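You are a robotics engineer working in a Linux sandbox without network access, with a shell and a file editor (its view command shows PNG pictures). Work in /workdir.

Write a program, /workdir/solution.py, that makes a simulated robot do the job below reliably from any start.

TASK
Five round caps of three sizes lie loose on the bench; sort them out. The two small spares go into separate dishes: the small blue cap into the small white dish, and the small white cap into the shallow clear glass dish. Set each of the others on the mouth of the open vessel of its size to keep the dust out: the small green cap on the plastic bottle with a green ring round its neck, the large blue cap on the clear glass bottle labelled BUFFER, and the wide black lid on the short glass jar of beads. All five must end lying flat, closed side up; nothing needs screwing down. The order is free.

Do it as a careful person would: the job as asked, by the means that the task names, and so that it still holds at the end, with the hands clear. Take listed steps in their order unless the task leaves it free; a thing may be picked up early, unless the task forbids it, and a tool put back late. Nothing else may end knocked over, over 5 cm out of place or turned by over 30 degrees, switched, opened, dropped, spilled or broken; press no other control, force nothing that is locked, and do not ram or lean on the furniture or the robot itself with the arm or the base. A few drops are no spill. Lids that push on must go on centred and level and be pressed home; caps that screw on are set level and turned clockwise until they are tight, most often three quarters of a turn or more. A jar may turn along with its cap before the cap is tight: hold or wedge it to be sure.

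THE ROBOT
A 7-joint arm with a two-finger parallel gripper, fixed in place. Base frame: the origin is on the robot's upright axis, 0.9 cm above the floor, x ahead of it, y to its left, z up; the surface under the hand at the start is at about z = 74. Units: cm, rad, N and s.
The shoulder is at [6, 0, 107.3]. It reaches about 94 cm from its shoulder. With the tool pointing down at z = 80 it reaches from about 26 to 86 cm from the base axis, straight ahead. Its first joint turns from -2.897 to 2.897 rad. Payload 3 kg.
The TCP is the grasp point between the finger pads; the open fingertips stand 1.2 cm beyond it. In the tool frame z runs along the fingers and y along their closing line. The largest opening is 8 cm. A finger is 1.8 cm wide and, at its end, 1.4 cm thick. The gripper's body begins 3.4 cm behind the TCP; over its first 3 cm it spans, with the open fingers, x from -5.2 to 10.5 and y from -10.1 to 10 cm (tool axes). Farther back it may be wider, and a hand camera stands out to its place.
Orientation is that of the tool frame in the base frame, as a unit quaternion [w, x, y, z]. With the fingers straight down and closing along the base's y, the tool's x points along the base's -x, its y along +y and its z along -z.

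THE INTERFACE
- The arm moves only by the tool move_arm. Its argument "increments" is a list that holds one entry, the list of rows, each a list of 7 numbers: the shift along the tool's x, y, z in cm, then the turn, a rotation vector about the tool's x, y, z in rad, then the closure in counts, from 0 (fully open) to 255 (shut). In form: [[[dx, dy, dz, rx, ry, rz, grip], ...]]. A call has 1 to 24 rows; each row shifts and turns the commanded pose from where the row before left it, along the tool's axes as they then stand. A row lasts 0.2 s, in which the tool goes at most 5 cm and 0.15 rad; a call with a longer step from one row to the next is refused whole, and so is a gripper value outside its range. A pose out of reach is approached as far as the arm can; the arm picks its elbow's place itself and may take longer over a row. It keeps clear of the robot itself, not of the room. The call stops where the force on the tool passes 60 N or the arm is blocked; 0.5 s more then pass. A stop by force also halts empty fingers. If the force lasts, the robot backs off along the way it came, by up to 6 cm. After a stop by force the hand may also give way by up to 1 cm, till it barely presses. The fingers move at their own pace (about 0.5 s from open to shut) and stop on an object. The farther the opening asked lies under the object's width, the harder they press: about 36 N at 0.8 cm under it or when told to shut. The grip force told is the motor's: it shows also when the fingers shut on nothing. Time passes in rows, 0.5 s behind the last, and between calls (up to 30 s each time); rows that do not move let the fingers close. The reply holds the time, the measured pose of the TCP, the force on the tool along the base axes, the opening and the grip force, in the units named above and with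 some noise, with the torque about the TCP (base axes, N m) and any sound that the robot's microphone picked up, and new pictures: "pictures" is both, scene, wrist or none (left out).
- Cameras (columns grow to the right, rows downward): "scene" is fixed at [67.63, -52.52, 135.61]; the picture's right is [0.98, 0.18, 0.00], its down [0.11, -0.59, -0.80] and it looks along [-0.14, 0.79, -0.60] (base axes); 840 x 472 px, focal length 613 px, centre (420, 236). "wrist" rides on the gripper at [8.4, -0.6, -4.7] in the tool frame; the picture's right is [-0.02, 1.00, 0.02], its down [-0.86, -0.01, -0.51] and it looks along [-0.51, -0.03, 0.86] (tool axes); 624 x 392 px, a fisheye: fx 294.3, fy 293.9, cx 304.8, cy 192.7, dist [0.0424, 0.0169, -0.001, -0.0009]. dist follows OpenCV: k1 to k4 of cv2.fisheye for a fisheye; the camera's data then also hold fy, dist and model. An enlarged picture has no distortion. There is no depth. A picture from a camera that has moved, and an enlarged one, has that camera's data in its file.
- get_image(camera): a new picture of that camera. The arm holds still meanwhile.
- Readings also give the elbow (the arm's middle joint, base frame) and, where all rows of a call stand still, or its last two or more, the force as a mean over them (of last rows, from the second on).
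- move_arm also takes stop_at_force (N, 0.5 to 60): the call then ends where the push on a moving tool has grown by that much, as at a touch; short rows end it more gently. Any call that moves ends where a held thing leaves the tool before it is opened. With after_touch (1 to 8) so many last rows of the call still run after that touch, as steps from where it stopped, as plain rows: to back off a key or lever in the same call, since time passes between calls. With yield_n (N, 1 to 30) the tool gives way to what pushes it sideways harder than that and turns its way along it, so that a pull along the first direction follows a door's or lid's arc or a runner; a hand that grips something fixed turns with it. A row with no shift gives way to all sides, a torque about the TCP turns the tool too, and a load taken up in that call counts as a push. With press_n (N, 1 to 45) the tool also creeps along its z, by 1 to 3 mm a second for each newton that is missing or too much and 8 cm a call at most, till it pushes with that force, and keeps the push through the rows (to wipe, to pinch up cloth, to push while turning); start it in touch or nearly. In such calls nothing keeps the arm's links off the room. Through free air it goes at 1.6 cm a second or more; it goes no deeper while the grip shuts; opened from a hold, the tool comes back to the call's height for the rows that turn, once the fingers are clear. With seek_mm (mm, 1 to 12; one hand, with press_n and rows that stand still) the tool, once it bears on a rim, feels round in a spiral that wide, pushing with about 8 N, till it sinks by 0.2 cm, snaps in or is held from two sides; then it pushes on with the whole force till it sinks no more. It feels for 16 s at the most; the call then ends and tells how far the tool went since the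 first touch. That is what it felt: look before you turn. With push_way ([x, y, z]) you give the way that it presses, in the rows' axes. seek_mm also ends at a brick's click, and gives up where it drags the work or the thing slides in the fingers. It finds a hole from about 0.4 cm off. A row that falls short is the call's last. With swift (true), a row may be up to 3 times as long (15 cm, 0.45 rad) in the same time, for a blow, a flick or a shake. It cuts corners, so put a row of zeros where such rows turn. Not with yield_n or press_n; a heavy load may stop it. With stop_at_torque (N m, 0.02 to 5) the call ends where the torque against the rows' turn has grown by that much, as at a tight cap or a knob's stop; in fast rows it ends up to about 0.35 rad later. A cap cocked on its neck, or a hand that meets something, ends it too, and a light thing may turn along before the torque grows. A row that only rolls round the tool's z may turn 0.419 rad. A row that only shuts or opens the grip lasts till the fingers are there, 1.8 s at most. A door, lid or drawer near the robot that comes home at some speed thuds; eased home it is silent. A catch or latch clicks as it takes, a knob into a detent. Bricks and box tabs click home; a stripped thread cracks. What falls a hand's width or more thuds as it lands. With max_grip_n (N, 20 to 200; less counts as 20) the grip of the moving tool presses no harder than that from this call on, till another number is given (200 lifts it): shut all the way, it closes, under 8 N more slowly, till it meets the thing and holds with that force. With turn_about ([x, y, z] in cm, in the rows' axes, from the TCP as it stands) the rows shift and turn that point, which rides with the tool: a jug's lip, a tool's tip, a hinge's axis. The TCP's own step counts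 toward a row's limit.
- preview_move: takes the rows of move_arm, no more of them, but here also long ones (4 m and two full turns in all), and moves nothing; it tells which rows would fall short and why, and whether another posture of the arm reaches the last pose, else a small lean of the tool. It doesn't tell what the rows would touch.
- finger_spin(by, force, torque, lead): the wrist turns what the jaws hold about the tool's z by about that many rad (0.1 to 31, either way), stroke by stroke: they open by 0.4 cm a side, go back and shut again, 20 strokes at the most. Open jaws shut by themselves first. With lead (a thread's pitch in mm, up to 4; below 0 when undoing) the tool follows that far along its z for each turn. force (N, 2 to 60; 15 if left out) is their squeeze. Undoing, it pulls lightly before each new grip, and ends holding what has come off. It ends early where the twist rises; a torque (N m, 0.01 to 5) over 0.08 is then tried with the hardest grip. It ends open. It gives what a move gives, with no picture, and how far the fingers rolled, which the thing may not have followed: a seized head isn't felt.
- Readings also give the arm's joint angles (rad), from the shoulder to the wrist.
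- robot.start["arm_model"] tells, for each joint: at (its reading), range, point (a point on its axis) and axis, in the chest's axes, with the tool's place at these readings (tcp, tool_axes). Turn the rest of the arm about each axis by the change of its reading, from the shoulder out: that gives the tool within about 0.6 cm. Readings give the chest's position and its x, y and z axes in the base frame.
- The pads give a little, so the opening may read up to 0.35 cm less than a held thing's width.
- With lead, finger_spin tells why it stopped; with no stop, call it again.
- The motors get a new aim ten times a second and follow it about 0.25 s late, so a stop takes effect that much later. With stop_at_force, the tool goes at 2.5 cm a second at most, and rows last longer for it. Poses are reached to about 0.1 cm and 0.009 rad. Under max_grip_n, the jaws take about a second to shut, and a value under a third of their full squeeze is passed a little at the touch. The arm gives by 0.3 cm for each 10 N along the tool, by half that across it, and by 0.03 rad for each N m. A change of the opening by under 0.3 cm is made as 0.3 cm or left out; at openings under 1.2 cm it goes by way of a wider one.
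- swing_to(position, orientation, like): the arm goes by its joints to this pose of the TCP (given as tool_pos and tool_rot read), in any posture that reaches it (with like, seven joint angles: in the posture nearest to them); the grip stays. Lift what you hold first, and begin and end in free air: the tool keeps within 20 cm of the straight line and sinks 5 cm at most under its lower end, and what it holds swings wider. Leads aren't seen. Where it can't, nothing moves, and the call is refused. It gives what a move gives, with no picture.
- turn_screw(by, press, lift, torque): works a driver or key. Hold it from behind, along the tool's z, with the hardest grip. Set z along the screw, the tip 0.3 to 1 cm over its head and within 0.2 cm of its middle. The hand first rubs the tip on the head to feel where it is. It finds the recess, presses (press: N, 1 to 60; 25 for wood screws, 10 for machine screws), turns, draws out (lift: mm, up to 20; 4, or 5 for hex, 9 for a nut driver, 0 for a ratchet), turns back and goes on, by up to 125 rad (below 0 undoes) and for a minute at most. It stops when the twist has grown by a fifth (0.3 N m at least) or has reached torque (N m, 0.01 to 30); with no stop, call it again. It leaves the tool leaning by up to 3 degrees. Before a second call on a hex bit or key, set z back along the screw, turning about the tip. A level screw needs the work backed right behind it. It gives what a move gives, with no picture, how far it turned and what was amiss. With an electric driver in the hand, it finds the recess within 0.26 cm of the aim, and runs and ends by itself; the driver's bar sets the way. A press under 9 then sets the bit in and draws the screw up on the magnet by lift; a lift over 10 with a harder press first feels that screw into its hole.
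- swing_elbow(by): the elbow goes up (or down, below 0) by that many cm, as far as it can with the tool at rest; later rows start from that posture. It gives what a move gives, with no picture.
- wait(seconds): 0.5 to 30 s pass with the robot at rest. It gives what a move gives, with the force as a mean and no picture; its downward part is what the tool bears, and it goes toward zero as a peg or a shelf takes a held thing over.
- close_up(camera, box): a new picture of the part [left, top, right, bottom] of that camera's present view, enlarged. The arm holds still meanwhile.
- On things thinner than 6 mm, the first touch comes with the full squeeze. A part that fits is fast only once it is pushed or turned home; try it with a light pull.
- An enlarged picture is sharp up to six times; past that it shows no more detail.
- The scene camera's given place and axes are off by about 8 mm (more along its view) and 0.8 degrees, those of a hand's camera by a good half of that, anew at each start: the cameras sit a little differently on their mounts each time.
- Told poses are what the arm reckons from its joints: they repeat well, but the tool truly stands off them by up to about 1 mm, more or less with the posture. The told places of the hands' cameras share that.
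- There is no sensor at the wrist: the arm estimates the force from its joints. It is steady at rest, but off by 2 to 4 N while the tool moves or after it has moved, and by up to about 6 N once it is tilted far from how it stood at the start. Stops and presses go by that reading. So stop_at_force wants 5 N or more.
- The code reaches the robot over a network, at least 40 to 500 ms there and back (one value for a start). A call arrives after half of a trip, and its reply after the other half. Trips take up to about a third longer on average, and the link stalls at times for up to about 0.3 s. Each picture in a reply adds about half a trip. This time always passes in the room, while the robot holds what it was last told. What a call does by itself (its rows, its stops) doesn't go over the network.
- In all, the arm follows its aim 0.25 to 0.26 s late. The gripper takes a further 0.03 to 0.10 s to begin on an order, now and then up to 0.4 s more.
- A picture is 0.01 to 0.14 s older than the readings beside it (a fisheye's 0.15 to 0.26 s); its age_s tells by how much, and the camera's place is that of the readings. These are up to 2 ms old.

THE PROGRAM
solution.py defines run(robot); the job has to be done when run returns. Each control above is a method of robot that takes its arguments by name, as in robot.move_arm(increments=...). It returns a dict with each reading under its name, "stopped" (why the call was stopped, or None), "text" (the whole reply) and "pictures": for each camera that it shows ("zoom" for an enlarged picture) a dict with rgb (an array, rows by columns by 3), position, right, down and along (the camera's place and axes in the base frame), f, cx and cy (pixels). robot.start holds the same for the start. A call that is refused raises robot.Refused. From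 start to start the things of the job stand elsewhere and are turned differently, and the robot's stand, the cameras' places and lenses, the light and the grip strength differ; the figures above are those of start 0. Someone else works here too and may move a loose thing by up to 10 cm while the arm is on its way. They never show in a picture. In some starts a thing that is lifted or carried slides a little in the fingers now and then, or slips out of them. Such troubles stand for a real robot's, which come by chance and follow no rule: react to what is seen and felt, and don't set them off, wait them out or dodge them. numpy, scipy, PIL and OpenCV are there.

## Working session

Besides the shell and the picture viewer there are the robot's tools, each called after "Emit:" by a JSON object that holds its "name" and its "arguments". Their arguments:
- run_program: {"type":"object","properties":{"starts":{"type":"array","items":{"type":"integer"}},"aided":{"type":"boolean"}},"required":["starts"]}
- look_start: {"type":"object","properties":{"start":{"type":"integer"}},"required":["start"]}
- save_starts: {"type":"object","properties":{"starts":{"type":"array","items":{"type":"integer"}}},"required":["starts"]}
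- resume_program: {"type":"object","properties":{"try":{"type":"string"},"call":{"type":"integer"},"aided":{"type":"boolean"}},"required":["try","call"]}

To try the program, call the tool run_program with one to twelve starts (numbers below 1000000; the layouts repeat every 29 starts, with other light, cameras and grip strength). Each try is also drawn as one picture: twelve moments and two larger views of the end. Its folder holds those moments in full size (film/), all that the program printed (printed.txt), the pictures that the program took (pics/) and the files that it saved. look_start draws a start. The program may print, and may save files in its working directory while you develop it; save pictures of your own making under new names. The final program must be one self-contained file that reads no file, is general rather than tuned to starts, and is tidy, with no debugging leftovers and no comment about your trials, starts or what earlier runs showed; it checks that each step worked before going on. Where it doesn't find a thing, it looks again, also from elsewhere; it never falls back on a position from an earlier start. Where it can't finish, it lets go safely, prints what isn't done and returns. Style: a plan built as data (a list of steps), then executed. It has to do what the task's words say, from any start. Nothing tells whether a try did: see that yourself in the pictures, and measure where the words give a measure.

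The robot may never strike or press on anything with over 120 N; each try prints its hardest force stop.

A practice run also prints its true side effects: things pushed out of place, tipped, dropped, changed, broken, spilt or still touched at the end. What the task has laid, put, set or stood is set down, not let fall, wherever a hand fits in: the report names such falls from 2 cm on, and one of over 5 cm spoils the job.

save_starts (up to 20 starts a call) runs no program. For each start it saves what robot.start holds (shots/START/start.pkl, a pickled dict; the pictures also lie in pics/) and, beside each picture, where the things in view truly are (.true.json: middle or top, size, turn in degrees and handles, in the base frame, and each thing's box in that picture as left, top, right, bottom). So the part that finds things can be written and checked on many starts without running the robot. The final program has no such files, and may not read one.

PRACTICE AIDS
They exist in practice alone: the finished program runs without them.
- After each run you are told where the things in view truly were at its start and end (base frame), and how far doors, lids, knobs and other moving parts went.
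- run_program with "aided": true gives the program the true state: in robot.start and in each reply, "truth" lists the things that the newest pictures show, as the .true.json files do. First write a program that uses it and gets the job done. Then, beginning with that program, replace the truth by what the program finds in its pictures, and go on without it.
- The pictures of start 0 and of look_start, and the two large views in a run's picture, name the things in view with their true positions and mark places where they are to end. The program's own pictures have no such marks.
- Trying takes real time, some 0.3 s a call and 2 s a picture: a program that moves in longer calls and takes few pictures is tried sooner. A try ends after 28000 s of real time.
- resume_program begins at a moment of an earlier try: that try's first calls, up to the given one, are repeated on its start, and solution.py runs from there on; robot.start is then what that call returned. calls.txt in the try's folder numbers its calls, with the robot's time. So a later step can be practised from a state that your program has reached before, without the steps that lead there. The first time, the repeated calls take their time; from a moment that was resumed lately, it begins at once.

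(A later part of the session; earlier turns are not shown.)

```bash
cd /workdir && cat parts/d_bench.py parts/e_plan.py
```

```text
# ---------------------------------------------------------------- knowing the bench


class Grid:
    """A level grid over a part of the bench, on which views are laid over one another."""

    def __init__(self, area, cell):
        self.low, self.cell = area[0], cell
        self.knots = np.ceil((area[1] - self.low) / (8 * cell)).astype(int)

    def overlay(self, views, look, height):
        """The mean of the views' masks on the plane at that height, and how many views see each cell."""
        xs, ys = (self.low[i] + self.cell * (8 * np.arange(self.knots[i]) + 3.5) for i in (0, 1))
        points = np.stack(np.broadcast_arrays(xs[None], ys[:, None], height), axis=-1)
        total = count = 0
        for view in views:
            pixels = cv2.resize(view.project(points).astype(np.float32), None, fx=8, fy=8)
            total += cv2.remap(view.mask(look), pixels, None, cv2.INTER_LINEAR)
            count += cv2.remap(view.usable, pixels, None, cv2.INTER_LINEAR)
        return total / np.maximum(count, 3), count

    def band_mean(self, image, inner, outer):
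        """For each cell, the image's mean over the ring between these radii."""
        reach = int(outer / self.cell) + 2
        distance = np.hypot(*np.mgrid[-reach:reach + 1, -reach:reach + 1])
        kernel = np.minimum(outer / self.cell + 0.5 - distance, distance - inner / self.cell + 0.5).clip(0, 1)
        return cv2.filter2D(image, -1, kernel / kernel.sum(), borderType=cv2.BORDER_CONSTANT)

    def likeness(self, views, kind, height, scale):
        """For each cell, how well the views show that kind standing there on a bench of that height."""
        radius, band = kind.radius * scale, kind.band * scale
        look = "dark line" if kind.colour == "dark" and band else kind.colour
        level = kind.level + (kind.depth / 2 if kind.colour == "light" else 0)
        image, _ = self.overlay(views, look, height + level * scale)
        outside = self.band_mean(image, radius + 0.25, radius + 0.65)
        if not band:
            return self.band_mean(image, radius - 0.6, radius - 0.1) - outside
        inside = self.band_mean(image, radius - band - 0.6, radius - band - 0.2)
        return self.band_mean(image, radius - band, radius) - (inside + outside) / 2


class Bench:
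    """What is known of the bench within an area: its height, the things of the job and the clutter."""

    def __init__(self, area, start_height):
        self.area, self.start_height = area, start_height
        self.height, self.scale = None, 1.05
        self.things = {}
        self.stands = []         # places where things have stood, which are surely on the bench
        self.clutter = None      # distance to the other things, in cells of 1 cm (z, y, x)

    @property
    def travel_height(self):
        """A height of the TCP at which the hand clears all things."""
        if self.height is None:
            return self.start_height
        return self.height + self.scale * max(kind.top for kind in KINDS.values()) + 6.5

    def known(self, name):
        if name not in self.things:
            raise Trouble(f"the {name} is not to be found")
        return self.things[name]

    def is_covered(self, vessel):
        return any(thing.kind.form == "cap" and apart(thing.centre, vessel.centre) < 2 for thing in self.things.values())

    def find_height(self, views):
        """Takes the height at which the views agree best on the coloured caps."""
        grid = Grid(self.area, 0.4)
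        kinds = [kind for kind in KINDS.values() if kind.form == "cap" and kind.colour in ("blue", "green")]
        self.height = max(self.start_height - np.arange(20, 52), key=lambda height: sum(
            grid.likeness(views, kind, height, self.scale).max() for kind in kinds))

    def candidates(self, views, kind, base, count=6):
        """The likeliest places of that kind standing at the height base, each with its likeness."""
        grid = Grid(self.area, 0.14 if kind.band else 0.25)
        sizes = self.scale * (np.linspace(0.94, 1.06, 7) if kind.band else np.ones(1))
        scores = np.array([grid.likeness(views, kind, base, size) for size in sizes])
        best, found = scores.max(0), []
        for _ in range(count):
            row, column = np.unravel_index(best.argmax(), best.shape)
            size = sizes[scores[:, row, column].argmax()]
            centre = at_height(grid.low + grid.cell * np.array([column, row]), base + kind.level * size)
            found.append((best[row, column], Thing(kind, centre, size)))
            cv2.circle(best, (int(column), int(row)), int(2.5 / grid.cell), -1, -1)
        taken = [thing for thing in self.things.values() if kind.form != "cap" or thing.kind.form == "cap"]
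        return [(likeness, guess) for likeness, guess in found if likeness > 0.15 and all(
            np.linalg.norm(guess.centre - other.centre) > 2.5 or abs(guess.radius - other.radius) > 1.3 for other in taken)]

    def identify(self, views, kind, base, slack=1):
        """The thing of that kind at the height base, or None; slack widens the bounds on its height and size."""
        guesses = self.candidates(views, kind, base)
        best, best_score = None, 1.05
        for likeness, guess in guesses:
            thing, support = fit(guess, views, slack * doubts(aside=0.5, height=0.4, size=0.04))
            error = max(abs(thing.foot - base) / (0.9 + 0.03 * kind.level), abs(thing.scale / self.scale - 1) / 0.09)
            if error < slack and support > 0.6 / slack and likeness + support * slack > best_score:
                best, best_score = thing, likeness + support * slack
        if best is None and kind.form == "cap" and slack == 1 and guesses:
            thing, support = fit_askew([guess for _, guess in guesses[:3]], views, base, self.scale)
            best = thing if support > 0.65 and not thing.flat else None
        return best

    def find(self, views, names, slack=1):
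        """Looks for the named things anew; what is not seen is forgotten."""
        for name in names:
            self.things.pop(name, None)
        for name in filter(names.__contains__, KINDS):
            thing = self.identify(views, KINDS[name], self.height, slack)
            if thing:
                self.things[name] = thing

    def find_capped(self, views, name, vessel_name):
        """Looks for a cap on top of its vessel, whose neck it would hide."""
        kind = KINDS[vessel_name]
        cap = self.identify(views, KINDS[name], self.height + (kind.top - kind.sink / 2) * self.scale)
        if cap:
            self.things[name] = cap
            self.things[vessel_name] = Thing(kind, at_height(cap.centre, self.height + kind.level * self.scale), self.scale)

    def adjust(self, views):
        """Fits the known things and the camera's mount together, and takes the bench's height from them."""
        fits = fit_all(list(self.things.values()), views, doubts(aside=1.0, height=1.0, size=0.05),
                       (1.0, 0.7, 0.5, 0.3, 0.2, 0.12), mount_doubt=(0.4, 0.4, 0.4, 0.008, 0.008, 0.008))
        self.things = {name: thing for name, (thing, supports) in zip(self.things, fits) if np.sort(supports)[-2] > 0.6}
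        if self.things:
            self.height = np.median([thing.foot for thing in self.things.values()])
            self.scale = np.median([thing.scale for thing in self.things.values()])

    def map_clutter(self, views):
        """Whatever else stands about shows as edges on which the views agree."""
        grid, heights = Grid(self.area, 1 / 3), 0
        for level in np.arange(1, 32, 0.5):
            agreement, count = grid.overlay(views, "edge", self.height + level)
            _, labels, stats, _ = cv2.connectedComponentsWithStats(((agreement > 0.85) & (count > 5.5)).astype(np.uint8))
            heights = np.where((labels > 0) & (stats[:, cv2.CC_STAT_AREA] > 12)[labels], level, heights)
        heights = ndimage.maximum_filter(heights, 3)[::3, ::3]
        places = grid.low + np.stack(np.indices(heights.shape)[::-1], axis=-1)
        for thing in self.things.values():
            heights[apart(places, thing.centre) < max(column[2] for column in thing.columns()) + 2.5] = 0
        flare = -4.5 * np.hypot(*np.mgrid[-3:4, -3:4])      # a flask is wider at its foot than at its rim
        heights = ndimage.grey_dilation(heights, structure=flare)
        heights[0, 0] = 1
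        self.clutter = ndimage.distance_transform_edt(np.arange(45)[:, None, None] >= heights)

    def gap_to_clutter(self, points):
        cells = (points - at_height(self.area[0], self.height))[..., ::-1]
        return ndimage.map_coordinates(self.clutter, np.moveaxis(cells, -1, 0), order=1, mode="nearest") - 0.5

    def gap_to_things(self, points, but=(), berth=0):
        """Distance from each point to the nearest thing of the job, the tall ones taken berth cm wider."""
        nearest = np.full(points.shape[:-1], 20.0)
        for name, thing in self.things.items():
            for x, y, radius, top in thing.columns() if name not in but else ():
                aside = np.hypot(points[..., 0] - x, points[..., 1] - y) - radius - berth * (thing.kind.form == "vessel")
                above = points[..., 2] - top
                outside = np.hypot(np.maximum(aside, 0), np.maximum(above, 0))
                nearest = np.minimum(nearest, outside + np.minimum(np.maximum(aside, above), 0))
        return nearest

    def free_spots(self, model, count=6):
        """Places on the bench, within easy reach, with the most room round them."""
        rim = cv2.convexHull(np.array(self.stands)[:, :2].astype(np.float32))
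        spots = np.array([(x, y, self.height) for x in np.arange(*self.area[:, 0], 2.0) for y in np.arange(*self.area[:, 1], 2.0)
                          if cv2.pointPolygonTest(rim, (float(x), float(y)), False) >= 0])
        low, high = (np.minimum(self.gap_to_things(spots + level * UP), self.gap_to_clutter(spots + level * UP))
                     for level in (0.5, 12))
        scores = 3 * np.minimum(low, 9) + np.minimum(high, 18) - 0.2 * np.abs(model.polar(spots)[1] - 58)
        chosen = []
        for _ in range(count):
            chosen.append(spots[scores.argmax()])
            scores[apart(spots, chosen[-1]) < 5] = -np.inf
        return chosen


# ---------------------------------------------------------------- choosing the hand's attitude and way

YAWS = np.radians(np.arange(0, 360, 3))
TILTS = np.radians([0, 12, 20, 25, 30, 35, 40, 45, 50])
BEST_TILT = np.radians(20)          # a cap that stands along the pads' grooves is apt to cling to them
TILT_COSTS = np.maximum(2.2 * (BEST_TILT - TILTS), 0.5 * (TILTS - BEST_TILT))
TURNING_TILTS = np.radians([53, 30, 5, -15, -32])
JOINT_ROOM = 0.08                   # kept to the joints' limits
LOOK_BACK = 6.0                     # from this far back, the camera looks down past the fingers
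JAW_ROOM = 1.4                      # how much wider than a cap the jaws open to take it
FULL_BITE, SMALL_BITE, LEAST_BITE = 1.4, 0.55, 0.3      # how far down a cap's side the fingers reach
ROOMY, SNUG, TIGHT = 1.0, 0.5, 0.1  # marks of attitudes, roughly their gap to the nearest thing


@dataclass
class Approach:
    """How a cap is to be taken, and where it goes then."""
    bite: float
    tilt: float
    taking: np.ndarray           # the marks of the yaws where it lies
    remedy: str = None           # what has to be done first, if it cannot go to its home in that grip
    putting: np.ndarray = None   # the marks of the yaws at its home
    shift: np.ndarray = None     # off the middle of its home


def grip_point(cap, bite, yaw, tilt):
    """Where the TCP goes so that the fingers reach that far down the cap's side."""
    tip = np.maximum(cap.half_height - bite - 1.2 * np.abs(np.sin(tilt)), 0.3 - cap.half_height)
    return cap.centre + np.multiply.outer(tip + finger_drop(tilt), UP) - 0.5 * np.sin(tilt)[..., None] * heading(yaw)


def bite_for(home):
    """The fingers do not fit into the bowl, so its cap is held by the very top."""
    return SMALL_BITE if home.kind.form == "bowl" else FULL_BITE


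def opening_for(cap):
    return 2 * cap.radius + JAW_ROOM


def best_tilt(marks):
    """The index of the tilt to choose, given the best mark of each."""
    return (np.where(marks > TIGHT, marks, -np.inf) - TILT_COSTS).argmax()


class Planner:
    """Finds attitudes and ways in which the arm keeps clear of what is known to be on the bench."""

    def __init__(self, model, bench):
        self.model, self.bench = model, bench

    def gaps(self, positions, yaws, tilts, outline, but=(), berth=0):
        """For each pose, the gap between the arm (with that outline of the hand) and all else, and the joints' room."""
        room, joints = self.model.solve(positions, yaws, tilts)
        gaps, reached = np.full(len(room), -np.inf), room > JOINT_ROOM
        hand = positions[reached, None] + outline @ tool_axes(yaws, tilts)[reached].transpose(0, 2, 1)
        forearm, radii = self.model.forearm(joints)[reached], FOREARM[:, 2] + 0.3
        things, clutter = (np.minimum(gap(hand).min(1), (gap(forearm) - radii).min(1))
                           for gap in (partial(self.bench.gap_to_things, but=but, berth=berth), self.bench.gap_to_clutter))
        clutter = np.maximum(clutter, 0.5 + 0.2 * clutter)      # the map shows the clutter larger than it is
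        gaps[reached] = np.minimum.reduce([things, clutter, (forearm[..., 2] - radii).min(1) - self.bench.height])
        return gaps, room

    def marks(self, tool_at, tilts, opening, but):
        """For each tilt and yaw, how good that attitude is at the place tool_at(yaw, tilt); -inf if out of reach."""
        tilts, yaws = (grid.ravel() for grid in np.meshgrid(tilts, YAWS, indexing="ij"))
        low = tool_at(yaws, tilts)
        high = low * (1, 1, 0) + self.bench.travel_height * UP
        gap, room = self.gaps(low, yaws, tilts, hand_points(opening), but)
        for positions in (high, high - LOOK_BACK * heading(yaws)):
            room = np.minimum(room, self.model.solve(positions, yaws, tilts)[0])
        marks = np.minimum(gap, 1.4) + 0.04 * np.minimum(gap, 6) + 0.5 * (np.minimum(room, 0.5) - 0.5)
        return np.where(room > JOINT_ROOM, marks, -np.inf).reshape(-1, len(YAWS))

    def landings(self, name, home_name):
        """Places for the cap, as shifts off the middle of its home, and the marks at each.

        Where the middle of the wide dish is hard to get at, its near half will do.
        """
        cap, home = self.bench.known(name), self.bench.known(home_name)

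        def marks_at(shift):
            tool_at = partial(grip_point, seated(cap, home).shifted(shift), bite_for(home))
            return self.marks(tool_at, TILTS, opening_for(cap), [name, home_name]) - 0.1 * shift.any()

        shifts = [np.zeros(3)]
        marks = [marks_at(shifts[0])]
        if home.kind.form == "dish" and marks[0].max() < ROOMY:
            bearings = self.model.polar(home.centre)[0] + np.radians([105, 135, 180, 225, 255])
            shifts += list(0.55 * (home.radius - cap.radius) * heading(bearings))
            marks += map(marks_at, shifts[1:])
        if home.kind.form == "bowl" and marks[0][TILTS <= BEST_TILT].max() > TIGHT:
            marks[0][TILTS > BEST_TILT] = -np.inf      # a steeper hand keeps the cap too far from the bowl's floor
        return shifts, np.array(marks)

    def approach(self, name, home_name):
        """How to take the cap."""
        cap = self.bench.known(name)
        facing = -np.ones(len(YAWS)) if cap.flat else heading(YAWS) @ cap.axis / np.sin(cap.lean)
        if not cap.upright:
            turning = self.marks(partial(grip_point, cap, cap.radius), TURNING_TILTS, opening_for(cap), [name]).min(0)
            turning[facing > -0.998] = -np.inf
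            if turning.max() > SNUG:
                return Approach(cap.radius, TURNING_TILTS[0], turning, "tip_over")
        for bite in (FULL_BITE, LEAST_BITE):
            taking = self.marks(partial(grip_point, cap, bite), TILTS, opening_for(cap), [name])
            taking[:, np.abs(facing) < 0.995] = -np.inf
            if taking.max() > TIGHT:
                break
        shifts, putting = self.landings(name, home_name)
        if min(taking.max(), putting.max()) <= TIGHT:
            raise Trouble("there is no room or reach for the hand")
        both = np.minimum(taking.max(1), putting.max((0, 2)))
        best, good_enough = best_tilt(both), max(TIGHT, min(ROOMY, taking.max(), putting.max()) - 0.3)
        if cap.upright and cap.flat and bite == FULL_BITE and both[best] > good_enough:
            place = putting[:, best].max(1).argmax()
            return Approach(bite_for(self.bench.known(home_name)), TILTS[best], taking[best],
                            putting=putting[place, best], shift=shifts[place])
        best = best_tilt(taking.max(1))
        return Approach(bite, TILTS[best], taking[best], "lay_aside")

    def lowest_heights(self, positions, yaws, tilts, outline):
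        """For each pose, how far down the TCP may go with that outline well clear of everything."""
        bottom = self.bench.height + 1.5 - (tool_axes(yaws, tilts)[:, 2] @ outline.T).min()
        heights = np.arange(self.bench.travel_height, bottom, -1.0)
        lowered = np.array([at_height(position, height) for height in heights for position in positions])
        gap, _ = self.gaps(lowered, np.tile(yaws, len(heights)), np.tile(tilts, len(heights)), outline, berth=3)
        free = np.logical_and.accumulate(gap.reshape(len(heights), -1) > 2)
        return heights[np.maximum(free.sum(0) - 1, 0)]
```

```bash
cd /workdir && cat parts/f_job.py
```

```text
# ---------------------------------------------------------------- the job

HOVER = 3.0       # how high over its home a cap is held while the home is measured
RELEASE = 0.7     # how much the jaws open to let a cap go
SEAT_TRIES = [np.zeros(3), *0.1 * heading(np.arange(6) * np.pi / 3), *0.2 * heading(np.arange(10) * np.pi / 5)]

# Viewpoints: bearing off the middle of the work, distance from the shoulder, the hand's roll, its tilt.
FIRST_LOOKS = [(bearing, 46, -np.pi, 0.45) for bearing in np.linspace(-0.6, 0.6, 5)]
MORE_LOOKS = ([(bearing, 70, -np.pi, 0.7) for bearing in np.linspace(0.52, -0.52, 6)]
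              + [(bearing, 57, -np.pi, 0.6) for bearing in np.linspace(-0.62, 0.62, 6)]
              + [(0.3, 55, -1.6, 0.3), (0.15, 56, 0.0, 0.5), (-0.15, 60, 0.0, 0.0), (-0.3, 55, 1.5, 0.3)])


@dataclass
class Grip:
    """A cap in the fingers."""
    name: str
    cap: Thing       # as measured ...
    pose: tuple      # ... with the tool in this pose
    trail: list = field(default_factory=list)      # the poses through which it has been carried


class Job:
    """Carries out the steps of the plan; a step that does not work out raises Trouble."""

    def __init__(self, robot):
        self.arm = Arm(robot)
        self.model = self.arm.model
        self.eye = Eye(robot, self.arm)
        scene, start_height = robot.start["pictures"]["scene"], self.arm.position[2]
        drop = start_height - 33 - scene["position"][2]      # the scene camera is aimed at the middle of the work
        self.bearing = self.model.polar(scene["position"] + np.multiply(scene["along"], drop / scene["along"][2]))[0]
        corners = [self.model.point_at(self.bearing + bearing, distance, 0)[:2]
                   for bearing in np.linspace(-1.1, 1.1, 9) for distance in (25, 104)]
        self.bench = Bench(np.array([np.min(corners, 0), np.max(corners, 0)]), start_height)
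        self.planner = Planner(self.model, self.bench)
        self.placed = {}        # cap: home, for the caps that are set down there
        self.approach = None    # of the cap that was taken last
        self.grip = None
        self.stale = True       # whether things may stand otherwise than when last surveyed

    @property
    def held(self):
        """The cap in the fingers, where it is now."""
        return self.grip and self.grip.cap.carried(self.grip.pose, self.arm.pose)

    def tool_for(self, centre, yaw, tilt):
        """Where the TCP is when the held cap's middle is there."""
        return centre - tool_axes(yaw, tilt) @ ((self.held.centre - self.arm.position) @ self.arm.axes)

    # ------------------------------------------------------------ getting about

    def route(self, goal, yaw, tilt):
        """Poses on the way to that pose, or to one over it.

        The empty hand goes high over all things. A cap is kept as low as they allow, so that it cannot fall far.
        """
        here = self.arm.position
        begin, end = (at_height(place, max(place[2], self.bench.travel_height)) for place in (here, goal))
        positions, yaws, tilts = self.model.way((begin, *self.arm.yaw_and_tilt), (end, yaw, tilt))
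        if self.grip:
            outline = np.vstack([hand_points(self.arm.width), (self.held.edge_points()[::10] - here) @ self.arm.axes])
            heights = self.planner.lowest_heights(positions, yaws, tilts, outline)
            heights[[0, -1]] = np.maximum(heights[[0, -1]], (here[2], goal[2]))
            positions[:, 2] = ndimage.grey_closing(ndimage.maximum_filter1d(heights, 3), 5)
        return self.arm.through(zip(positions, tool_axes(yaws, tilts)))

    def travel(self, route):
        if self.grip:
            self.grip.trail += route
        self.arm.follow(route)

    def go_over(self, tool_at, tilt, marks, hover=0.0):
        """Travels to where the camera looks down on the place tool_at(yaw, tilt), in the best yaw that the arm accepts."""
        rolls = self.model.roll(self.model.polar(tool_at(YAWS, np.full(len(YAWS), tilt)))[0], YAWS)
        roll = self.model.roll(self.model.polar(self.arm.position)[0], self.arm.yaw_and_tilt[0])
        ranking = np.argsort(0.04 * np.abs(rolls - roll) - marks)
        for yaw in YAWS[ranking[marks[ranking] > TIGHT][:20]]:
            low, axes = tool_at(yaw, tilt), tool_axes(yaw, tilt)
            route = self.route(low + hover * UP - LOOK_BACK * heading(yaw), yaw, tilt)
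            if self.arm.can_follow(route + glide((at_height(low, route[-1][0][2]), axes), (low, axes), 3.0)):
                self.travel(route)
                self.check_vessels()
                return yaw
        raise Trouble("no attitude of the hand reaches there")

    def come_down(self, goal):
        """From the place of the look, goes over the goal and down to it."""
        self.travel(self.route(goal, *self.arm.yaw_and_tilt))
        self.arm.lower_to(goal)

    # ------------------------------------------------------------ looking

    def tour(self, looks, height, swing=0.0):
        """Pictures from those of the viewpoints that are in reach."""
        views = []
        for bearing, distance, roll, tilt in looks:
            bearing += self.bearing + swing
            route = self.route(self.model.point_at(bearing, distance, height), bearing + np.pi - roll, tilt)
            if self.arm.can_follow(route):
                self.travel(route)
                views.append(self.eye.look())
        if len(views) < 2:
            raise Trouble("the viewpoints are out of reach")
        return views

    def find_bench(self):
        """Finds the bench's height and the camera's true place by the coloured caps; gives the views."""
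        bench, views = self.bench, [self.eye.look()]
        caps = [name for name, kind in KINDS.items() if kind.form == "cap"]
        for swing in (0.0, 0.45, -0.45):
            views += self.tour(FIRST_LOOKS, bench.travel_height, swing)
            bench.find_height(views)
            bench.find(views, [name for name in caps if KINDS[name].colour in ("blue", "green")], slack=3)
            if bench.things:
                bench.adjust(views)
            if len(bench.things) >= 2:
                bearings = [self.model.polar(thing.centre)[0] for thing in bench.things.values()]
                self.bearing = (self.bearing + np.mean(bearings)) / 2
                views += self.tour(MORE_LOOKS, bench.travel_height + 6)
                bench.adjust(views)
                bench.find(views, caps, slack=2)
                bench.adjust(views)
                return views
            bench.height = None
        raise Trouble("no caps are to be seen")

    def pinpoint(self, name, views):
        """Adds a close view of the thing to the views, and measures it by them."""
        guess = self.bench.known(name)
        views.append(self.eye.close_up(guess, self.held))
        doubt = doubts(aside=0.5, height=0.15, size=0.03, lean=0.0 if guess.flat else 0.05, spin=0.2)
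        thing, support = best_fit(round_about(guess, 0.7), views[:1], doubt)
        if guess.kind.form == "cap" and len(views) == 1 and support < 0.75:
            askew, askew_support = fit_askew([guess], views, max(self.bench.height, guess.foot - 0.5), self.bench.scale)
            if askew_support > max(support + 0.15, 0.6):
                thing, support = askew, askew_support
        in_sight = find_edges(views[-1], thing, 0.3).sought > 30
        if support < 0.5 or (in_sight and fit(thing, views[-1:], doubt, (0.3, 0.2, 0.12))[1] < 0.35):
            raise Trouble(f"the {name} is no longer where it was seen")
        self.bench.things[name], _ = fit(thing, views, doubt, (0.4, 0.2, 0.12))
        return self.bench.things[name]

    def check_vessels(self):
        """Makes sure that the open vessels in sight stand where the hand's way was planned for."""
        view = self.eye.look(self.held)
        for name, thing in self.bench.things.items():
            steep = apart(thing.centre, view.position) < min(22, 1.5 * (view.position[2] - thing.mouth))
            if (thing.kind.form == "vessel" and steep and not self.bench.is_covered(thing)
                    and find_edges(view, thing, 0.6).sought > 60 and fit(thing, [view], doubts(0.5, 0.3))[1] < 0.3):
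                raise Trouble(f"the {name} is no longer where it was seen")

    def check_grip(self):
        """Measures where the cap sits in the fingers now; tells whether it has kept its attitude."""
        cap, (x, _, z) = self.held, self.arm.axes.T
        view = self.eye.close_up(cap)
        if not self.arm.holds_something:
            raise Trouble(f"the {self.grip.name} is not in the fingers")
        slid = [cap.shifted(0.4 * way) for way in (0, -UP, z, -x, x, -z, -2 * UP, 2 * z)]
        seen, support = best_fit(slid, [view], doubts(aside=0.25, height=0.25), (0.3, 0.2, 0.12))
        if support > 0.6:
            self.grip.cap, self.grip.pose = seen, self.arm.pose
        return support > 0.6

    def clings(self):
        """Whether the cap that was held is seen to hang on one of the opened fingers."""
        cap = self.held
        view, play = self.eye.close_up(cap), self.arm.width / 2 - cap.radius
        for side in (-1, 1):
            guess = cap.shifted(side * play * self.arm.axes[:, 1])
            seen, support = fit(guess, [view], doubts(aside=0.3, height=0.3, lean=0.08), (0.4, 0.25, 0.12))
            if support > 0.6 and np.linalg.norm(seen.centre - guess.centre) < 0.5:
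                return True
        return False

    def lies_right(self, name, home_name):
        """Whether a close view shows the cap in or on its home, flat and closed side up."""
        home = self.bench.known(home_name)
        cap = seated(self.bench.known(name), home)
        if apart(cap.centre, self.arm.position + LOOK_BACK * heading(self.arm.yaw_and_tilt[0])) > 3:
            bearing, distance = self.model.polar(cap.centre)
            viewpoint = self.model.point_at(bearing, np.clip(distance - 9, 44, 80), self.bench.travel_height + 2)
            self.travel(self.route(viewpoint, bearing, np.interp(distance, (50, 85), (0.3, 0.8))))
        view = self.eye.close_up(replace(cap, scale=cap.scale * max(1, home.radius / cap.radius - 0.7)))
        seen, support = best_fit(round_about(cap, 0.8, 1.7), [view], doubts(aside=0.6, height=0.3, lean=0.08))
        leeway, least_support = (0.35, 0.7) if home.kind.form == "vessel" else (home.radius - cap.radius + 0.2, 0.5)
        return (support > least_support and apart(seen.centre, cap.centre) < leeway and seen.flat
                and abs(seen.centre[2] - cap.centre[2]) < 0.6 * home.sink and hollowness(view, seen) < HOLLOW)

    def is_home(self, name, home_name):
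        """Whether the cap has come to lie where it belongs."""
        cap, home = self.bench.known(name), self.bench.known(home_name)
        sunk = cap.flat and apart(cap.centre, home.centre) < home.radius and 0.5 < (home.mouth - cap.foot) / home.sink < 1.7
        return sunk and (home.kind.form == "vessel" or self.lies_right(name, home_name))

    # ------------------------------------------------------------ handling

    def pick_up(self, name):
        """Goes to the cap and lifts it, unless it proves to lie otherwise than thought; tells which."""
        thought, views, bite, tilt = self.bench.known(name), [], self.approach.bite, self.approach.tilt
        yaw = self.go_over(partial(grip_point, thought, bite), tilt, self.approach.taking)
        self.arm.set_opening(opening_for(thought))
        cap = self.pinpoint(name, views)
        if not cap.on_edge and cap.upright == (hollowness(views[0], cap) > HOLLOW):
            cap = self.bench.things[name] = replace(cap, axis=-cap.axis)
        if cap.axis @ thought.axis < np.cos(0.2):
            return False
        self.come_down(grip_point(cap, bite, yaw, tilt) + (cap.half_height + 3) * UP)
        cap = self.pinpoint(name, views)
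        self.arm.home_in(grip_point(cap, bite, yaw, tilt))
        self.arm.set_opening(0)
        if abs(self.arm.width - 2 * cap.radius) > 0.45:
            self.arm.set_opening(opening_for(cap))
            raise Trouble(f"the fingers did not close on the {name}")
        self.grip = Grip(name, self.bench.things.pop(name), self.arm.pose)
        self.travel(glide(self.arm.pose, (self.arm.position + 2 * UP, self.arm.axes), 0.7))
        self.check_grip()
        return True

    def let_go(self, may_retake=True):
        """Opens the fingers and lifts them a little. A cap that comes along is wiped off on what bore it."""
        name, cap, place = self.grip.name, self.held, self.arm.position
        self.arm.set_opening(self.arm.width + RELEASE)
        for depth in (0.1, 0.2, 0.3):
            self.arm.line(place + 1.3 * UP, step=0.4)
            if not self.clings():
                break
            self.arm.wipe(place - depth * UP)
        else:
            if may_retake:
                self.arm.set_opening(0)
                raise Trouble(f"the {name} clings to a finger")
        self.grip, self.bench.things[name] = None, cap
        self.arm.line(place + 4 * UP, step=0.7)

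    def set_on_bench(self):
        """Lowers the held cap till the bench bears it, and lets go."""
        if not self.arm.feel_down(self.held.centre[2] - self.held.half_height - self.bench.height + 1.2):
            raise Trouble("the bench is not felt under the cap")
        name, cap = self.grip.name, self.held
        self.let_go()
        axis = cap.axis * ((1, 1, 0) if cap.lean > 1.25 else UP)
        cap = replace(cap, axis=axis / np.linalg.norm(axis))
        self.bench.things[name] = replace(cap, centre=at_height(cap.centre, self.bench.height + cap.half_height))

    def lay_aside(self):
        """Lays the held cap on a free spot, where it can be turned or taken in another way."""
        cap, tilt, options = self.held, self.arm.yaw_and_tilt[1], []
        for spot in self.bench.free_spots(self.model):
            tool_at = partial(self.tool_for, spot + cap.half_height * UP)
            marks = self.planner.marks(tool_at, [tilt, *TURNING_TILTS[::2]], opening_for(cap), [])
            merit = 10 * min(marks[0].max(), ROOMY) + max(marks[1:].min(0).max(), -3) - 0.02 * apart(spot, cap.centre)
            options.append((merit, tool_at, marks[0]))
        _, tool_at, marks = max(options, key=lambda option: option[0])
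        yaw = self.go_over(tool_at, tilt, marks, hover=2.0)
        self.come_down(tool_at(yaw, tilt) + 1.5 * UP)
        self.check_grip()
        self.set_on_bench()

    def tip_over(self):
        """Gives the held cap a quarter turn, as far as the camera stays clear of the bench, and sets it down."""
        yaw, _ = self.arm.yaw_and_tilt
        for tilt in TURNING_TILTS[0] - np.radians(np.arange(90, 50, -1)):
            axes = tool_axes(yaw, tilt)
            cap = self.held.carried(self.arm.pose, (np.zeros(3), axes))
            if (hand_points(0) @ axes[2]).min() > cap.centre[2] - cap.half_height + 0.2:
                break
        self.travel(glide(self.arm.pose, (self.arm.position + UP, axes), 2.0))
        self.set_on_bench()

    def seat(self, home):
        """Lowers the held cap onto the middle of its home, and feels about there till it sinks in."""
        for shift in SEAT_TRIES:
            self.arm.line(self.arm.position + (home.mouth + 1.5 - self.held.foot) * UP)
            if not self.check_grip():
                raise Trouble("the cap sits askew in the fingers")
            rim = self.arm.position + on_mouth(self.held, home).centre - self.held.centre + shift
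            with suppress(Stopped):
                self.arm.home_in(rim + 0.45 * UP)
                if not self.arm.feel_down(home.sink + 1.5):
                    raise Trouble("nothing is felt under the cap")
            if rim[2] - self.arm.position[2] > 0.62 * home.sink:
                return
        raise Trouble("the cap does not sink into place")

    def free_hand(self):
        """Raises and opens the hand, after bringing a cap that it still holds back by the way it came."""
        if self.grip:
            with suppress(Stopped):      # the loss of a cap stops the first motion after it
                self.arm.line(self.arm.position + 0.3 * UP)
            self.arm.rest()
            if self.arm.holds_something:
                way_back = self.grip.trail[::-1]
                nearest = np.argmin([apart(position, self.arm.position) for position, _ in way_back])
                with suppress(Trouble):
                    self.arm.follow(self.arm.through(way_back[nearest:-2]))
                self.set_on_bench()
            self.grip = None
        self.arm.rise_to(self.bench.travel_height)
        if self.arm.closure:
            self.arm.set_opening(FULL_OPENING)

    # ------------------------------------------------------------ the steps

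    def survey(self):
        """Finds all that is not yet done with; what does not show is looked for from other places too."""
        self.free_hand()
        bench, first_time = self.bench, self.bench.height is None
        names = [name for name in KINDS if name not in (*self.placed, *self.placed.values())]
        views = self.find_bench() if first_time else self.tour(FIRST_LOOKS + MORE_LOOKS, bench.travel_height + 6)
        bench.find(views, names)
        missing = [name for name in names if name not in bench.things]
        if missing:
            views = self.tour(FIRST_LOOKS + MORE_LOOKS, bench.travel_height + 3, swing=0.1)
            bench.find(views, missing)
        elif first_time:
            bench.adjust(views)
        for name, home_name in GOALS:
            if name not in bench.things and KINDS[home_name].form == "vessel":
                bench.find_capped(views, name, home_name)
        bench.stands += [thing.centre for thing in bench.things.values()]
        bench.map_clutter(views)
        self.stale = False

    def take(self, name, home_name):
        """Picks the cap up, closed side up and in a grip that will do for its home."""
        self.free_hand()
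        if self.stale:
            self.survey()
        if self.is_home(name, home_name):
            self.placed[name] = home_name
            return
        for _ in range(10):
            self.approach = self.planner.approach(name, home_name)
            if self.pick_up(name):
                if not self.approach.remedy:
                    return
                getattr(self, self.approach.remedy)()
        raise Trouble(f"the {name} could not be taken the right way up")

    def put(self, name, home_name):
        """Carries the held cap to its home, sets it down and draws the hand up."""
        if name in self.placed:
            return
        home, views, shift, tilt = self.bench.known(home_name), [], self.approach.shift, self.arm.yaw_and_tilt[1]
        tool_at = partial(self.tool_for, seated(self.held, home).centre + shift)
        yaw = self.go_over(tool_at, tilt, self.approach.putting, hover=home.sink + HOVER)
        home = self.pinpoint(home_name, views)
        self.come_down(self.tool_for(on_mouth(self.held, home).centre + shift + HOVER * UP, yaw, tilt))
        home = self.pinpoint(home_name, views)
        if home.kind.form == "bowl" or shift.any():      # there the fingers have to stay over the rim
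            self.check_grip()
            place = self.tool_for(home.centre + shift, yaw, tilt)
            self.arm.home_in(at_height(place, home.mouth + 0.2 + finger_drop(tilt)))
        else:
            self.seat(home)
        self.let_go(may_retake=home.kind.form != "vessel")
        self.placed[name] = home_name
        self.travel(self.route(self.arm.position - LOOK_BACK * heading(yaw), yaw, tilt))

    def confirm(self, name, home_name):
        """Makes sure that a cap that was set down lies as it should."""
        self.free_hand()
        if name in self.placed and not self.lies_right(name, home_name):
            del self.placed[name]
            raise Trouble(f"the {name} is not seen to lie flat and closed side up at the {home_name}")

    def withdraw(self):
        """Brings the hand up and back, clear of everything."""
        self.free_hand()
        bearing, _ = self.model.polar(self.arm.position)
        self.travel(self.route(self.model.point_at(bearing, 48, self.bench.travel_height + 8), self.arm.yaw_and_tilt[0], 0.0))


# ---------------------------------------------------------------- the plan

GOALS = [("small blue cap", "white dish"), ("small white cap", "glass dish"), ("black lid", "bead jar"),
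         ("large blue cap", "buffer bottle"), ("small green cap", "plastic bottle")]
MOST_ROUNDS = 9


def make_plan(goals):
    """The steps for these goals, each the name of a method of Job with its arguments."""
    sorting = [(action, goal) for goal in goals for action in ("take", "put", "confirm")]
    review = [("confirm", goal) for goal in reversed(GOALS) if goal != goals[-1]]
    return [("survey", ())] + sorting + review + [("withdraw", ())]


def execute(plan, job):
    """Runs the steps; after one that fails, the others of its goal are left for the next round."""
    failed = []
    for action, goal in plan:
        try:
            if not goal or goal not in failed:
                getattr(job, action)(*goal)
        except (Trouble, job.arm.robot.Refused) as trouble:
            print(f"Step '{' '.join((action, *goal[:1]))}' failed: {trouble}")
            failed.append(goal)
            job.stale = True


def run(robot):
    job, goals = Job(robot), GOALS
    for _ in range(MOST_ROUNDS):
        execute(make_plan(goals), job)
        goals = [(cap, home) for cap, home in GOALS if cap not in job.placed]
        if not goals:
            print("All five caps are sorted.")
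            return
    print("Not done: " + "; ".join(f"the {cap} is not on or in the {home}" for cap, home in goals))
```

```bash
cd /workdir && cat dev/tail.py && cat dev/x5.py && cat dev/g.sh dev/v.sh && cat dev/t13.py
```

```text
# ======== development wrapper
import pickle as _pk, contextlib as _cl, time as _tm, traceback as _tb
_N=dict(zip(('green','blue','large','white','lid','dish','petri','sample','buffer','jar'),KINDS));_n={v:k for k,v in _N.items()}
_T={};_LOG=[];_S={}
def _name(things,T):
    caps=[t for t in things if t['name']=='bottle cap']
    for t in things:
        n=t['name']
        if 'size' not in t: continue
        if n=='bottle cap':
            if len(caps)==3: n=['blue','white','green'][[id(c) for c in caps].index(id(t))]
            else:
                j=_S.get('job');P={k:np.array(T[k]['centre']) for k in('blue','white','green') if k in T}
                if j and j.grip and _n[j.grip.name] in P:P[_n[j.grip.name]]=j.arm.position
                if not P:continue
                n=min(P,key=lambda k:np.linalg.norm(P[k]-t['centre']))
        n={'weighing dish':'dish','petri dish':'petri','sample bottle':'sample','cap':'large','lab bottle':'buffer','jar lid':'lid','bead jar':'jar'}.get(n,n)
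        if n not in _N: n+=str(np.round(t['centre'][:2]))
        if n in T and np.linalg.norm(np.array(T[n]['centre'])-t['centre'])>.6 and abs(T[n]['centre'][2]-t['centre'][2])<.2 and not(_S.get('job') and _S['job'].grip and _n[_S['job'].grip.name]==n):print('   TRUTH MOVED',n,T[n]['centre'],t['centre'],t['tilt'])
        T[n]=t
def _err(name,t):
    o=f'{_n[name]} {t.centre} s={t.scale:.3f} lean={np.degrees(t.lean):.1f}'
    if _n[name] in _T:
        u=_T[_n[name]];o+=f" err {t.centre[:2]-u['centre'][:2]} z {(t.centre[2]-u['centre'][2]) if t.kind.form=='cap' else t.mouth-u['foot_top_z'][1]:.2f} tilt {u['tilt']}"
    return o
class _Robot:
    def __init__(s,r):s.r=r;s.start=r.start;s.Refused=r.Refused;s.last=r.start;s.keep(r.start);s.n=0
    def keep(s,r):
        if 'tool_pos' in r:s.last=r
        _name(r.get('truth') or [],_T)
        for c,P in (r.get('pictures') or {}).items():
            P=dict(P);P['rgb']=cv2.imencode('.png',P['rgb'])[1];j=_S.get('job')
            _LOG.append(dict(tag=_S.get('tag','start'),cam=c,pic=P,T=dict(_T),tool=tool_frame(s.last),width=s.last['width'],mount=j.eye.mount.copy() if j else np.zeros(6)))
    def __getattr__(s,k):
        def f(**a):
            r=getattr(s.r,k)(**a);s.keep(r);s.n+=1
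            if k=='preview_move' and 'fall short' in r['text']:print('   PREVIEW',r['text'][:200])
            if r.get('stopped'):print('   STOP',r['stopped'][:110],r['tool_pos'],r['ft_force'],r['width'])
            return r
        return f
def _trace(name,after=None):
    f=getattr(Job,name)
    def g(self,*a,**k):
        old=_S.get('tag');_S['tag']=name+' '+' '.join(_n[x] for x in a if isinstance(x,str));_S['job']=self
        if after is None:print(_S['tag'],'| t=%.0f call %d pic %d'%(self.arm.reply['clock'],self.arm.robot.n,len(_LOG)),flush=True)
        try:r=f(self,*a,**k)
        finally:_S['tag']=old
        if after:print('  ',name,after(self,a,r),flush=True)
        return r
    setattr(Job,name,g)
for _k in('take','put','confirm','lay_aside','tip_over','withdraw'):_trace(_k)
_trace('survey',lambda j,a,r:f"mount {j.eye.mount[:3]} {np.degrees(j.eye.mount[3:])} bench {j.bench.height:.2f} scale {j.bench.scale:.3f} missing {[n for n in KINDS if n not in j.bench.things]}\n      "+'\n      '.join(_err(n,t) for n,t in j.bench.things.items()))
_trace('pinpoint',lambda j,a,r:_err(a[0],r)+f' sup {np.array([find_edges(v,r,.12).support(r) for v in a[1]])} pic {len(_LOG)-1}'+(f' hollow {hollowness(a[1][-1],r):.2f}' if r.kind.form=='cap' else ''))
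_trace('check_grip',lambda j,a,r:_err(j.grip.name,j.held)+f' local {(j.held.centre-j.arm.position)@j.arm.axes} w {j.arm.width} sup {_S.get("sup"):.2f} pic {len(_LOG)-1}')
_ap=Planner.approach
def _appr(s,*a):
    t=_tm.process_time();r=_ap(s,*a);print(f'   approach bite {r.bite:.2f} tilt {np.degrees(r.tilt):.0f} mark {r.taking.max():.2f} {r.remedy} shift {r.shift} cpu {_tm.process_time()-t:.0f}');return r
Planner.approach=_appr
_tr=Job.travel
def _travel(s,route):
    if s.grip and len(route)>8:h=np.array([p[2] for p,_ in route])-s.bench.height;print(f'   carry rows {len(h)} mean {h.mean():.1f} max {h.max():.1f}')
    _tr(s,route)
Job.travel=_travel
_trace('go_over',lambda j,a,r:f'roll {j.model.roll(j.model.polar(j.arm.position)[0],r):.2f} tilt {np.degrees(a[1]):.0f} mark {a[2].max():.2f}')
_trace('clings',lambda j,a,r:f'{r} sup {_S["sup"]:.2f} truth '+str({k:v for k,v in _T.get(_n[j.grip.name],{}).items() if k in('centre','tilt')}))
_trace('let_go',lambda j,a,r:f'at {j.arm.position}')
_fd=Arm.feel_down
def _feel(s,d):
    z=s.position[2];r=_fd(s,d);print('   feel',r,'%.2f'%(z-s.position[2]-.45));return r
Arm.feel_down=_feel
_fit=fit
def fit(*a,**k):
    r=_fit(*a,**k);_S['sup']=r[1];return r
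_bf=best_fit
def best_fit(g,v,*d):
    r=_bf(g,v,*d);_S['sup']=r[1]
    if _S['tag'].startswith(('confirm','take')):print('   best_fit',r[0].centre-g[0].centre,'lean %.1f sup %.2f hollow %.2f'%(np.degrees(r[0].lean),r[1],hollowness(v[0],r[0])))
    return r
_run=run
def run(robot):
    np.set_printoptions(precision=2,suppress=True,linewidth=200)
    with open('out.txt','w') as f,_cl.redirect_stdout(f):
        try:_run(_Robot(robot))
        except Exception:_tb.print_exc(file=f)
        finally:_pk.dump(_LOG,open('log.pkl','wb'))
    L=open('out.txt').read().splitlines()
    print('\n'.join([l[:150] for l in L if l.startswith('Step')][:6]+L[-1:]))


# ---- experiment: misplace caps on purpose once, to exercise the recoveries
_done=set();_seat=Job.seat;_rng=np.random.default_rng()
def _misseat(self,home):
    n=_n[self.grip.name]
    if n in _done:return _seat(self,home)
    _done.add(n);d={'white':_rng.uniform(2.8,4.6),'lid':_rng.uniform(.3,.9),'large':_rng.uniform(.3,.8),'green':_rng.uniform(.3,.6)}[n]
    rim=self.arm.position+on_mouth(self.held,home).centre-self.held.centre+d*heading(_rng.uniform(0,6.28))
    self.arm.line(rim+1.5*UP);self.arm.line(rim+.6*UP);print('   MISPLACED',n,'%.2f'%d)
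Job.seat=_misseat
#!/bin/bash
# lines of a run's log that concern one cap: g.sh RUN cap [maxlines]
awk -v c=$2 '/^(take|put|confirm)/{on=($2==c)} /^withdraw/{on=0} /^      /{if($1==c)print;next} /survey mount/{sub(/mount.*missing/,"missing");print;next} on' /workdir/runs/$1/out.txt | grep -vE "carry rows|let_go|clings False|go_over|^put|^confirm" | sed -e 's/the force on the tool changed by as much as was asked; the commanded pose now lies on the ro*/force/; s/ *cpu.*//; s/  */ /g' | cut -c1-140 | head -${3:-40}
#!/bin/bash
# compact view of a run's log
grep -v "^      " /workdir/runs/$1/out.txt | sed -e 's/the force on the tool changed by as much as was asked; the commanded pose now lies on the ro/force/; s/; the commanded pose is now the measured one//' | cut -c1-${2:-170}
exec(open('t12.py').read().split("if __name__")[0])
def surveys(d):
    L=loadlog(d);i=0
    while i<len(L):
        if L[i]['tag'].startswith('survey'):
            k=i
            while k<len(L) and L[k]['tag'].startswith('survey'):k+=1
            m=L[min(k,len(L)-1)]['mount'].copy()
            yield [view_of(dict(e,mount=m)) for e in L[i:k][:22]],L[k-1]['T']
            i=k
        i+=1
def mkbench(T):
    P=np.array([T[n]['centre'][:2] for n in N]);b=Bench(np.array([P.min(0)-25,P.max(0)+25]),104)
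    b.height=T['sample']['foot_top_z'][0];b.scale=T['sample']['size'][2]/14.8;return b
def cmap(b,T,txt):
    H=(b.clutter==0).sum(0);im=cv2.applyColorMap((H*10).clip(0,255).astype(np.uint8),cv2.COLORMAP_JET);im=cv2.resize(im,None,fx=3,fy=3,interpolation=0)
    for n,t in T.items():cv2.circle(im,tuple(int(x) for x in (t['centre'][:2]-b.area[0])*3+1),int(t['size'][0]*1.5),(255,255,255) if n in N else (255,0,255),1)
    cv2.putText(im,txt,(5,15),0,.5,(255,255,255),1);return im
if __name__=='__main__':
  ims=[];_fa=fit_askew
  def fit_askew(g,v,base,s):
    r=_fa(g,v,base,s);print('  askew',g[0].kind.colour,len(g),'flat sup %.2f foot %.2f s %.2f'%(fit(g[0],v,doubts(.01),(.12,))[1],g[0].foot-base,g[0].scale/s),'lean %.0f sup %.2f'%(np.degrees(r[0].lean),r[1]));return r
  for d in sys.argv[1:]:
    for V,T in list(surveys(d))[:2]:
        b=mkbench(T);b.find(V,list(KINDS))
        print(d,' '.join('%s:%s'%(n,'%.1f/%.2f'%(apart(b.things[N[n]].centre,np.array(T[n]['centre'])),fit(b.things[N[n]],V,doubts(.01),(.12,))[1]) if N[n] in b.things else 'NONE') for n in N),flush=True)
        b.map_clutter(V);ims.append(cmap(b,T,d))
  cv2.imwrite('m1.png',mont(ims,4))
```

```bash
cd /workdir && ls runs | tail -12 && cat runs/019_start16/printed.txt | head -40 && echo ---- && cat runs/019_start19/printed.txt | head -20 && echo --- && cat runs/019_start18/printed.txt | head -20 && echo --- && cat runs/019_start11/printed.txt | head -40
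```

```text
016_start8
017_start1
018_start1
018_start12
018_start14
018_start17
018_start2
018_start4
019_start11
019_start16
019_start18
019_start19
Step 'confirm small white cap' failed: the small white cap is not seen to lie flat and closed side up at the glass dish
Step 'confirm black lid' failed: the black lid is not seen to lie flat and closed side up at the bead jar
Step 'confirm large blue cap' failed: the large blue cap is not seen to lie flat and closed side up at the buffer bottle
Step 'confirm small green cap' failed: the small green cap is not seen to lie flat and closed side up at the plastic bottle
Step 'put small white cap' failed: the cap sits askew in the fingers
Step 'take black lid' failed: stopped in row 7: the force on the tool changed by as much as was asked; the commanded pose now lies on the row's line, 
Not done: the small green cap is not on or in the plastic bottle
----
Step 'confirm black lid' failed: the black lid is not seen to lie flat and closed side up at the bead jar
Step 'confirm large blue cap' failed: the large blue cap is not seen to lie flat and closed side up at the buffer bottle
Step 'confirm small green cap' failed: the small green cap is not seen to lie flat and closed side up at the plastic bottle
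Step 'take large blue cap' failed: the large blue cap is no longer where it was seen
All five caps are sorted.
---
Step 'confirm black lid' failed: the black lid is not seen to lie flat and closed side up at the bead jar
Step 'confirm large blue cap' failed: the large blue cap is not seen to lie flat and closed side up at the buffer bottle
Step 'confirm small green cap' failed: the small green cap is not seen to lie flat and closed side up at the plastic bottle
All five caps are sorted.
---
Step 'confirm black lid' failed: the black lid is not seen to lie flat and closed side up at the bead jar
Step 'confirm small green cap' failed: the small green cap is not seen to lie flat and closed side up at the plastic bottle
Step 'take black lid' failed: there is no room or reach for the hand
Step 'take small green cap' failed: there is no room or reach for the hand
Step 'confirm small white cap' failed: the small white cap is not seen to lie flat and closed side up at the glass dish
Step 'take small white cap' failed: there is no room or reach for the hand
Not done: the small white cap is not on or in the glass dish; the small green cap is not on or in the plastic bottle
```

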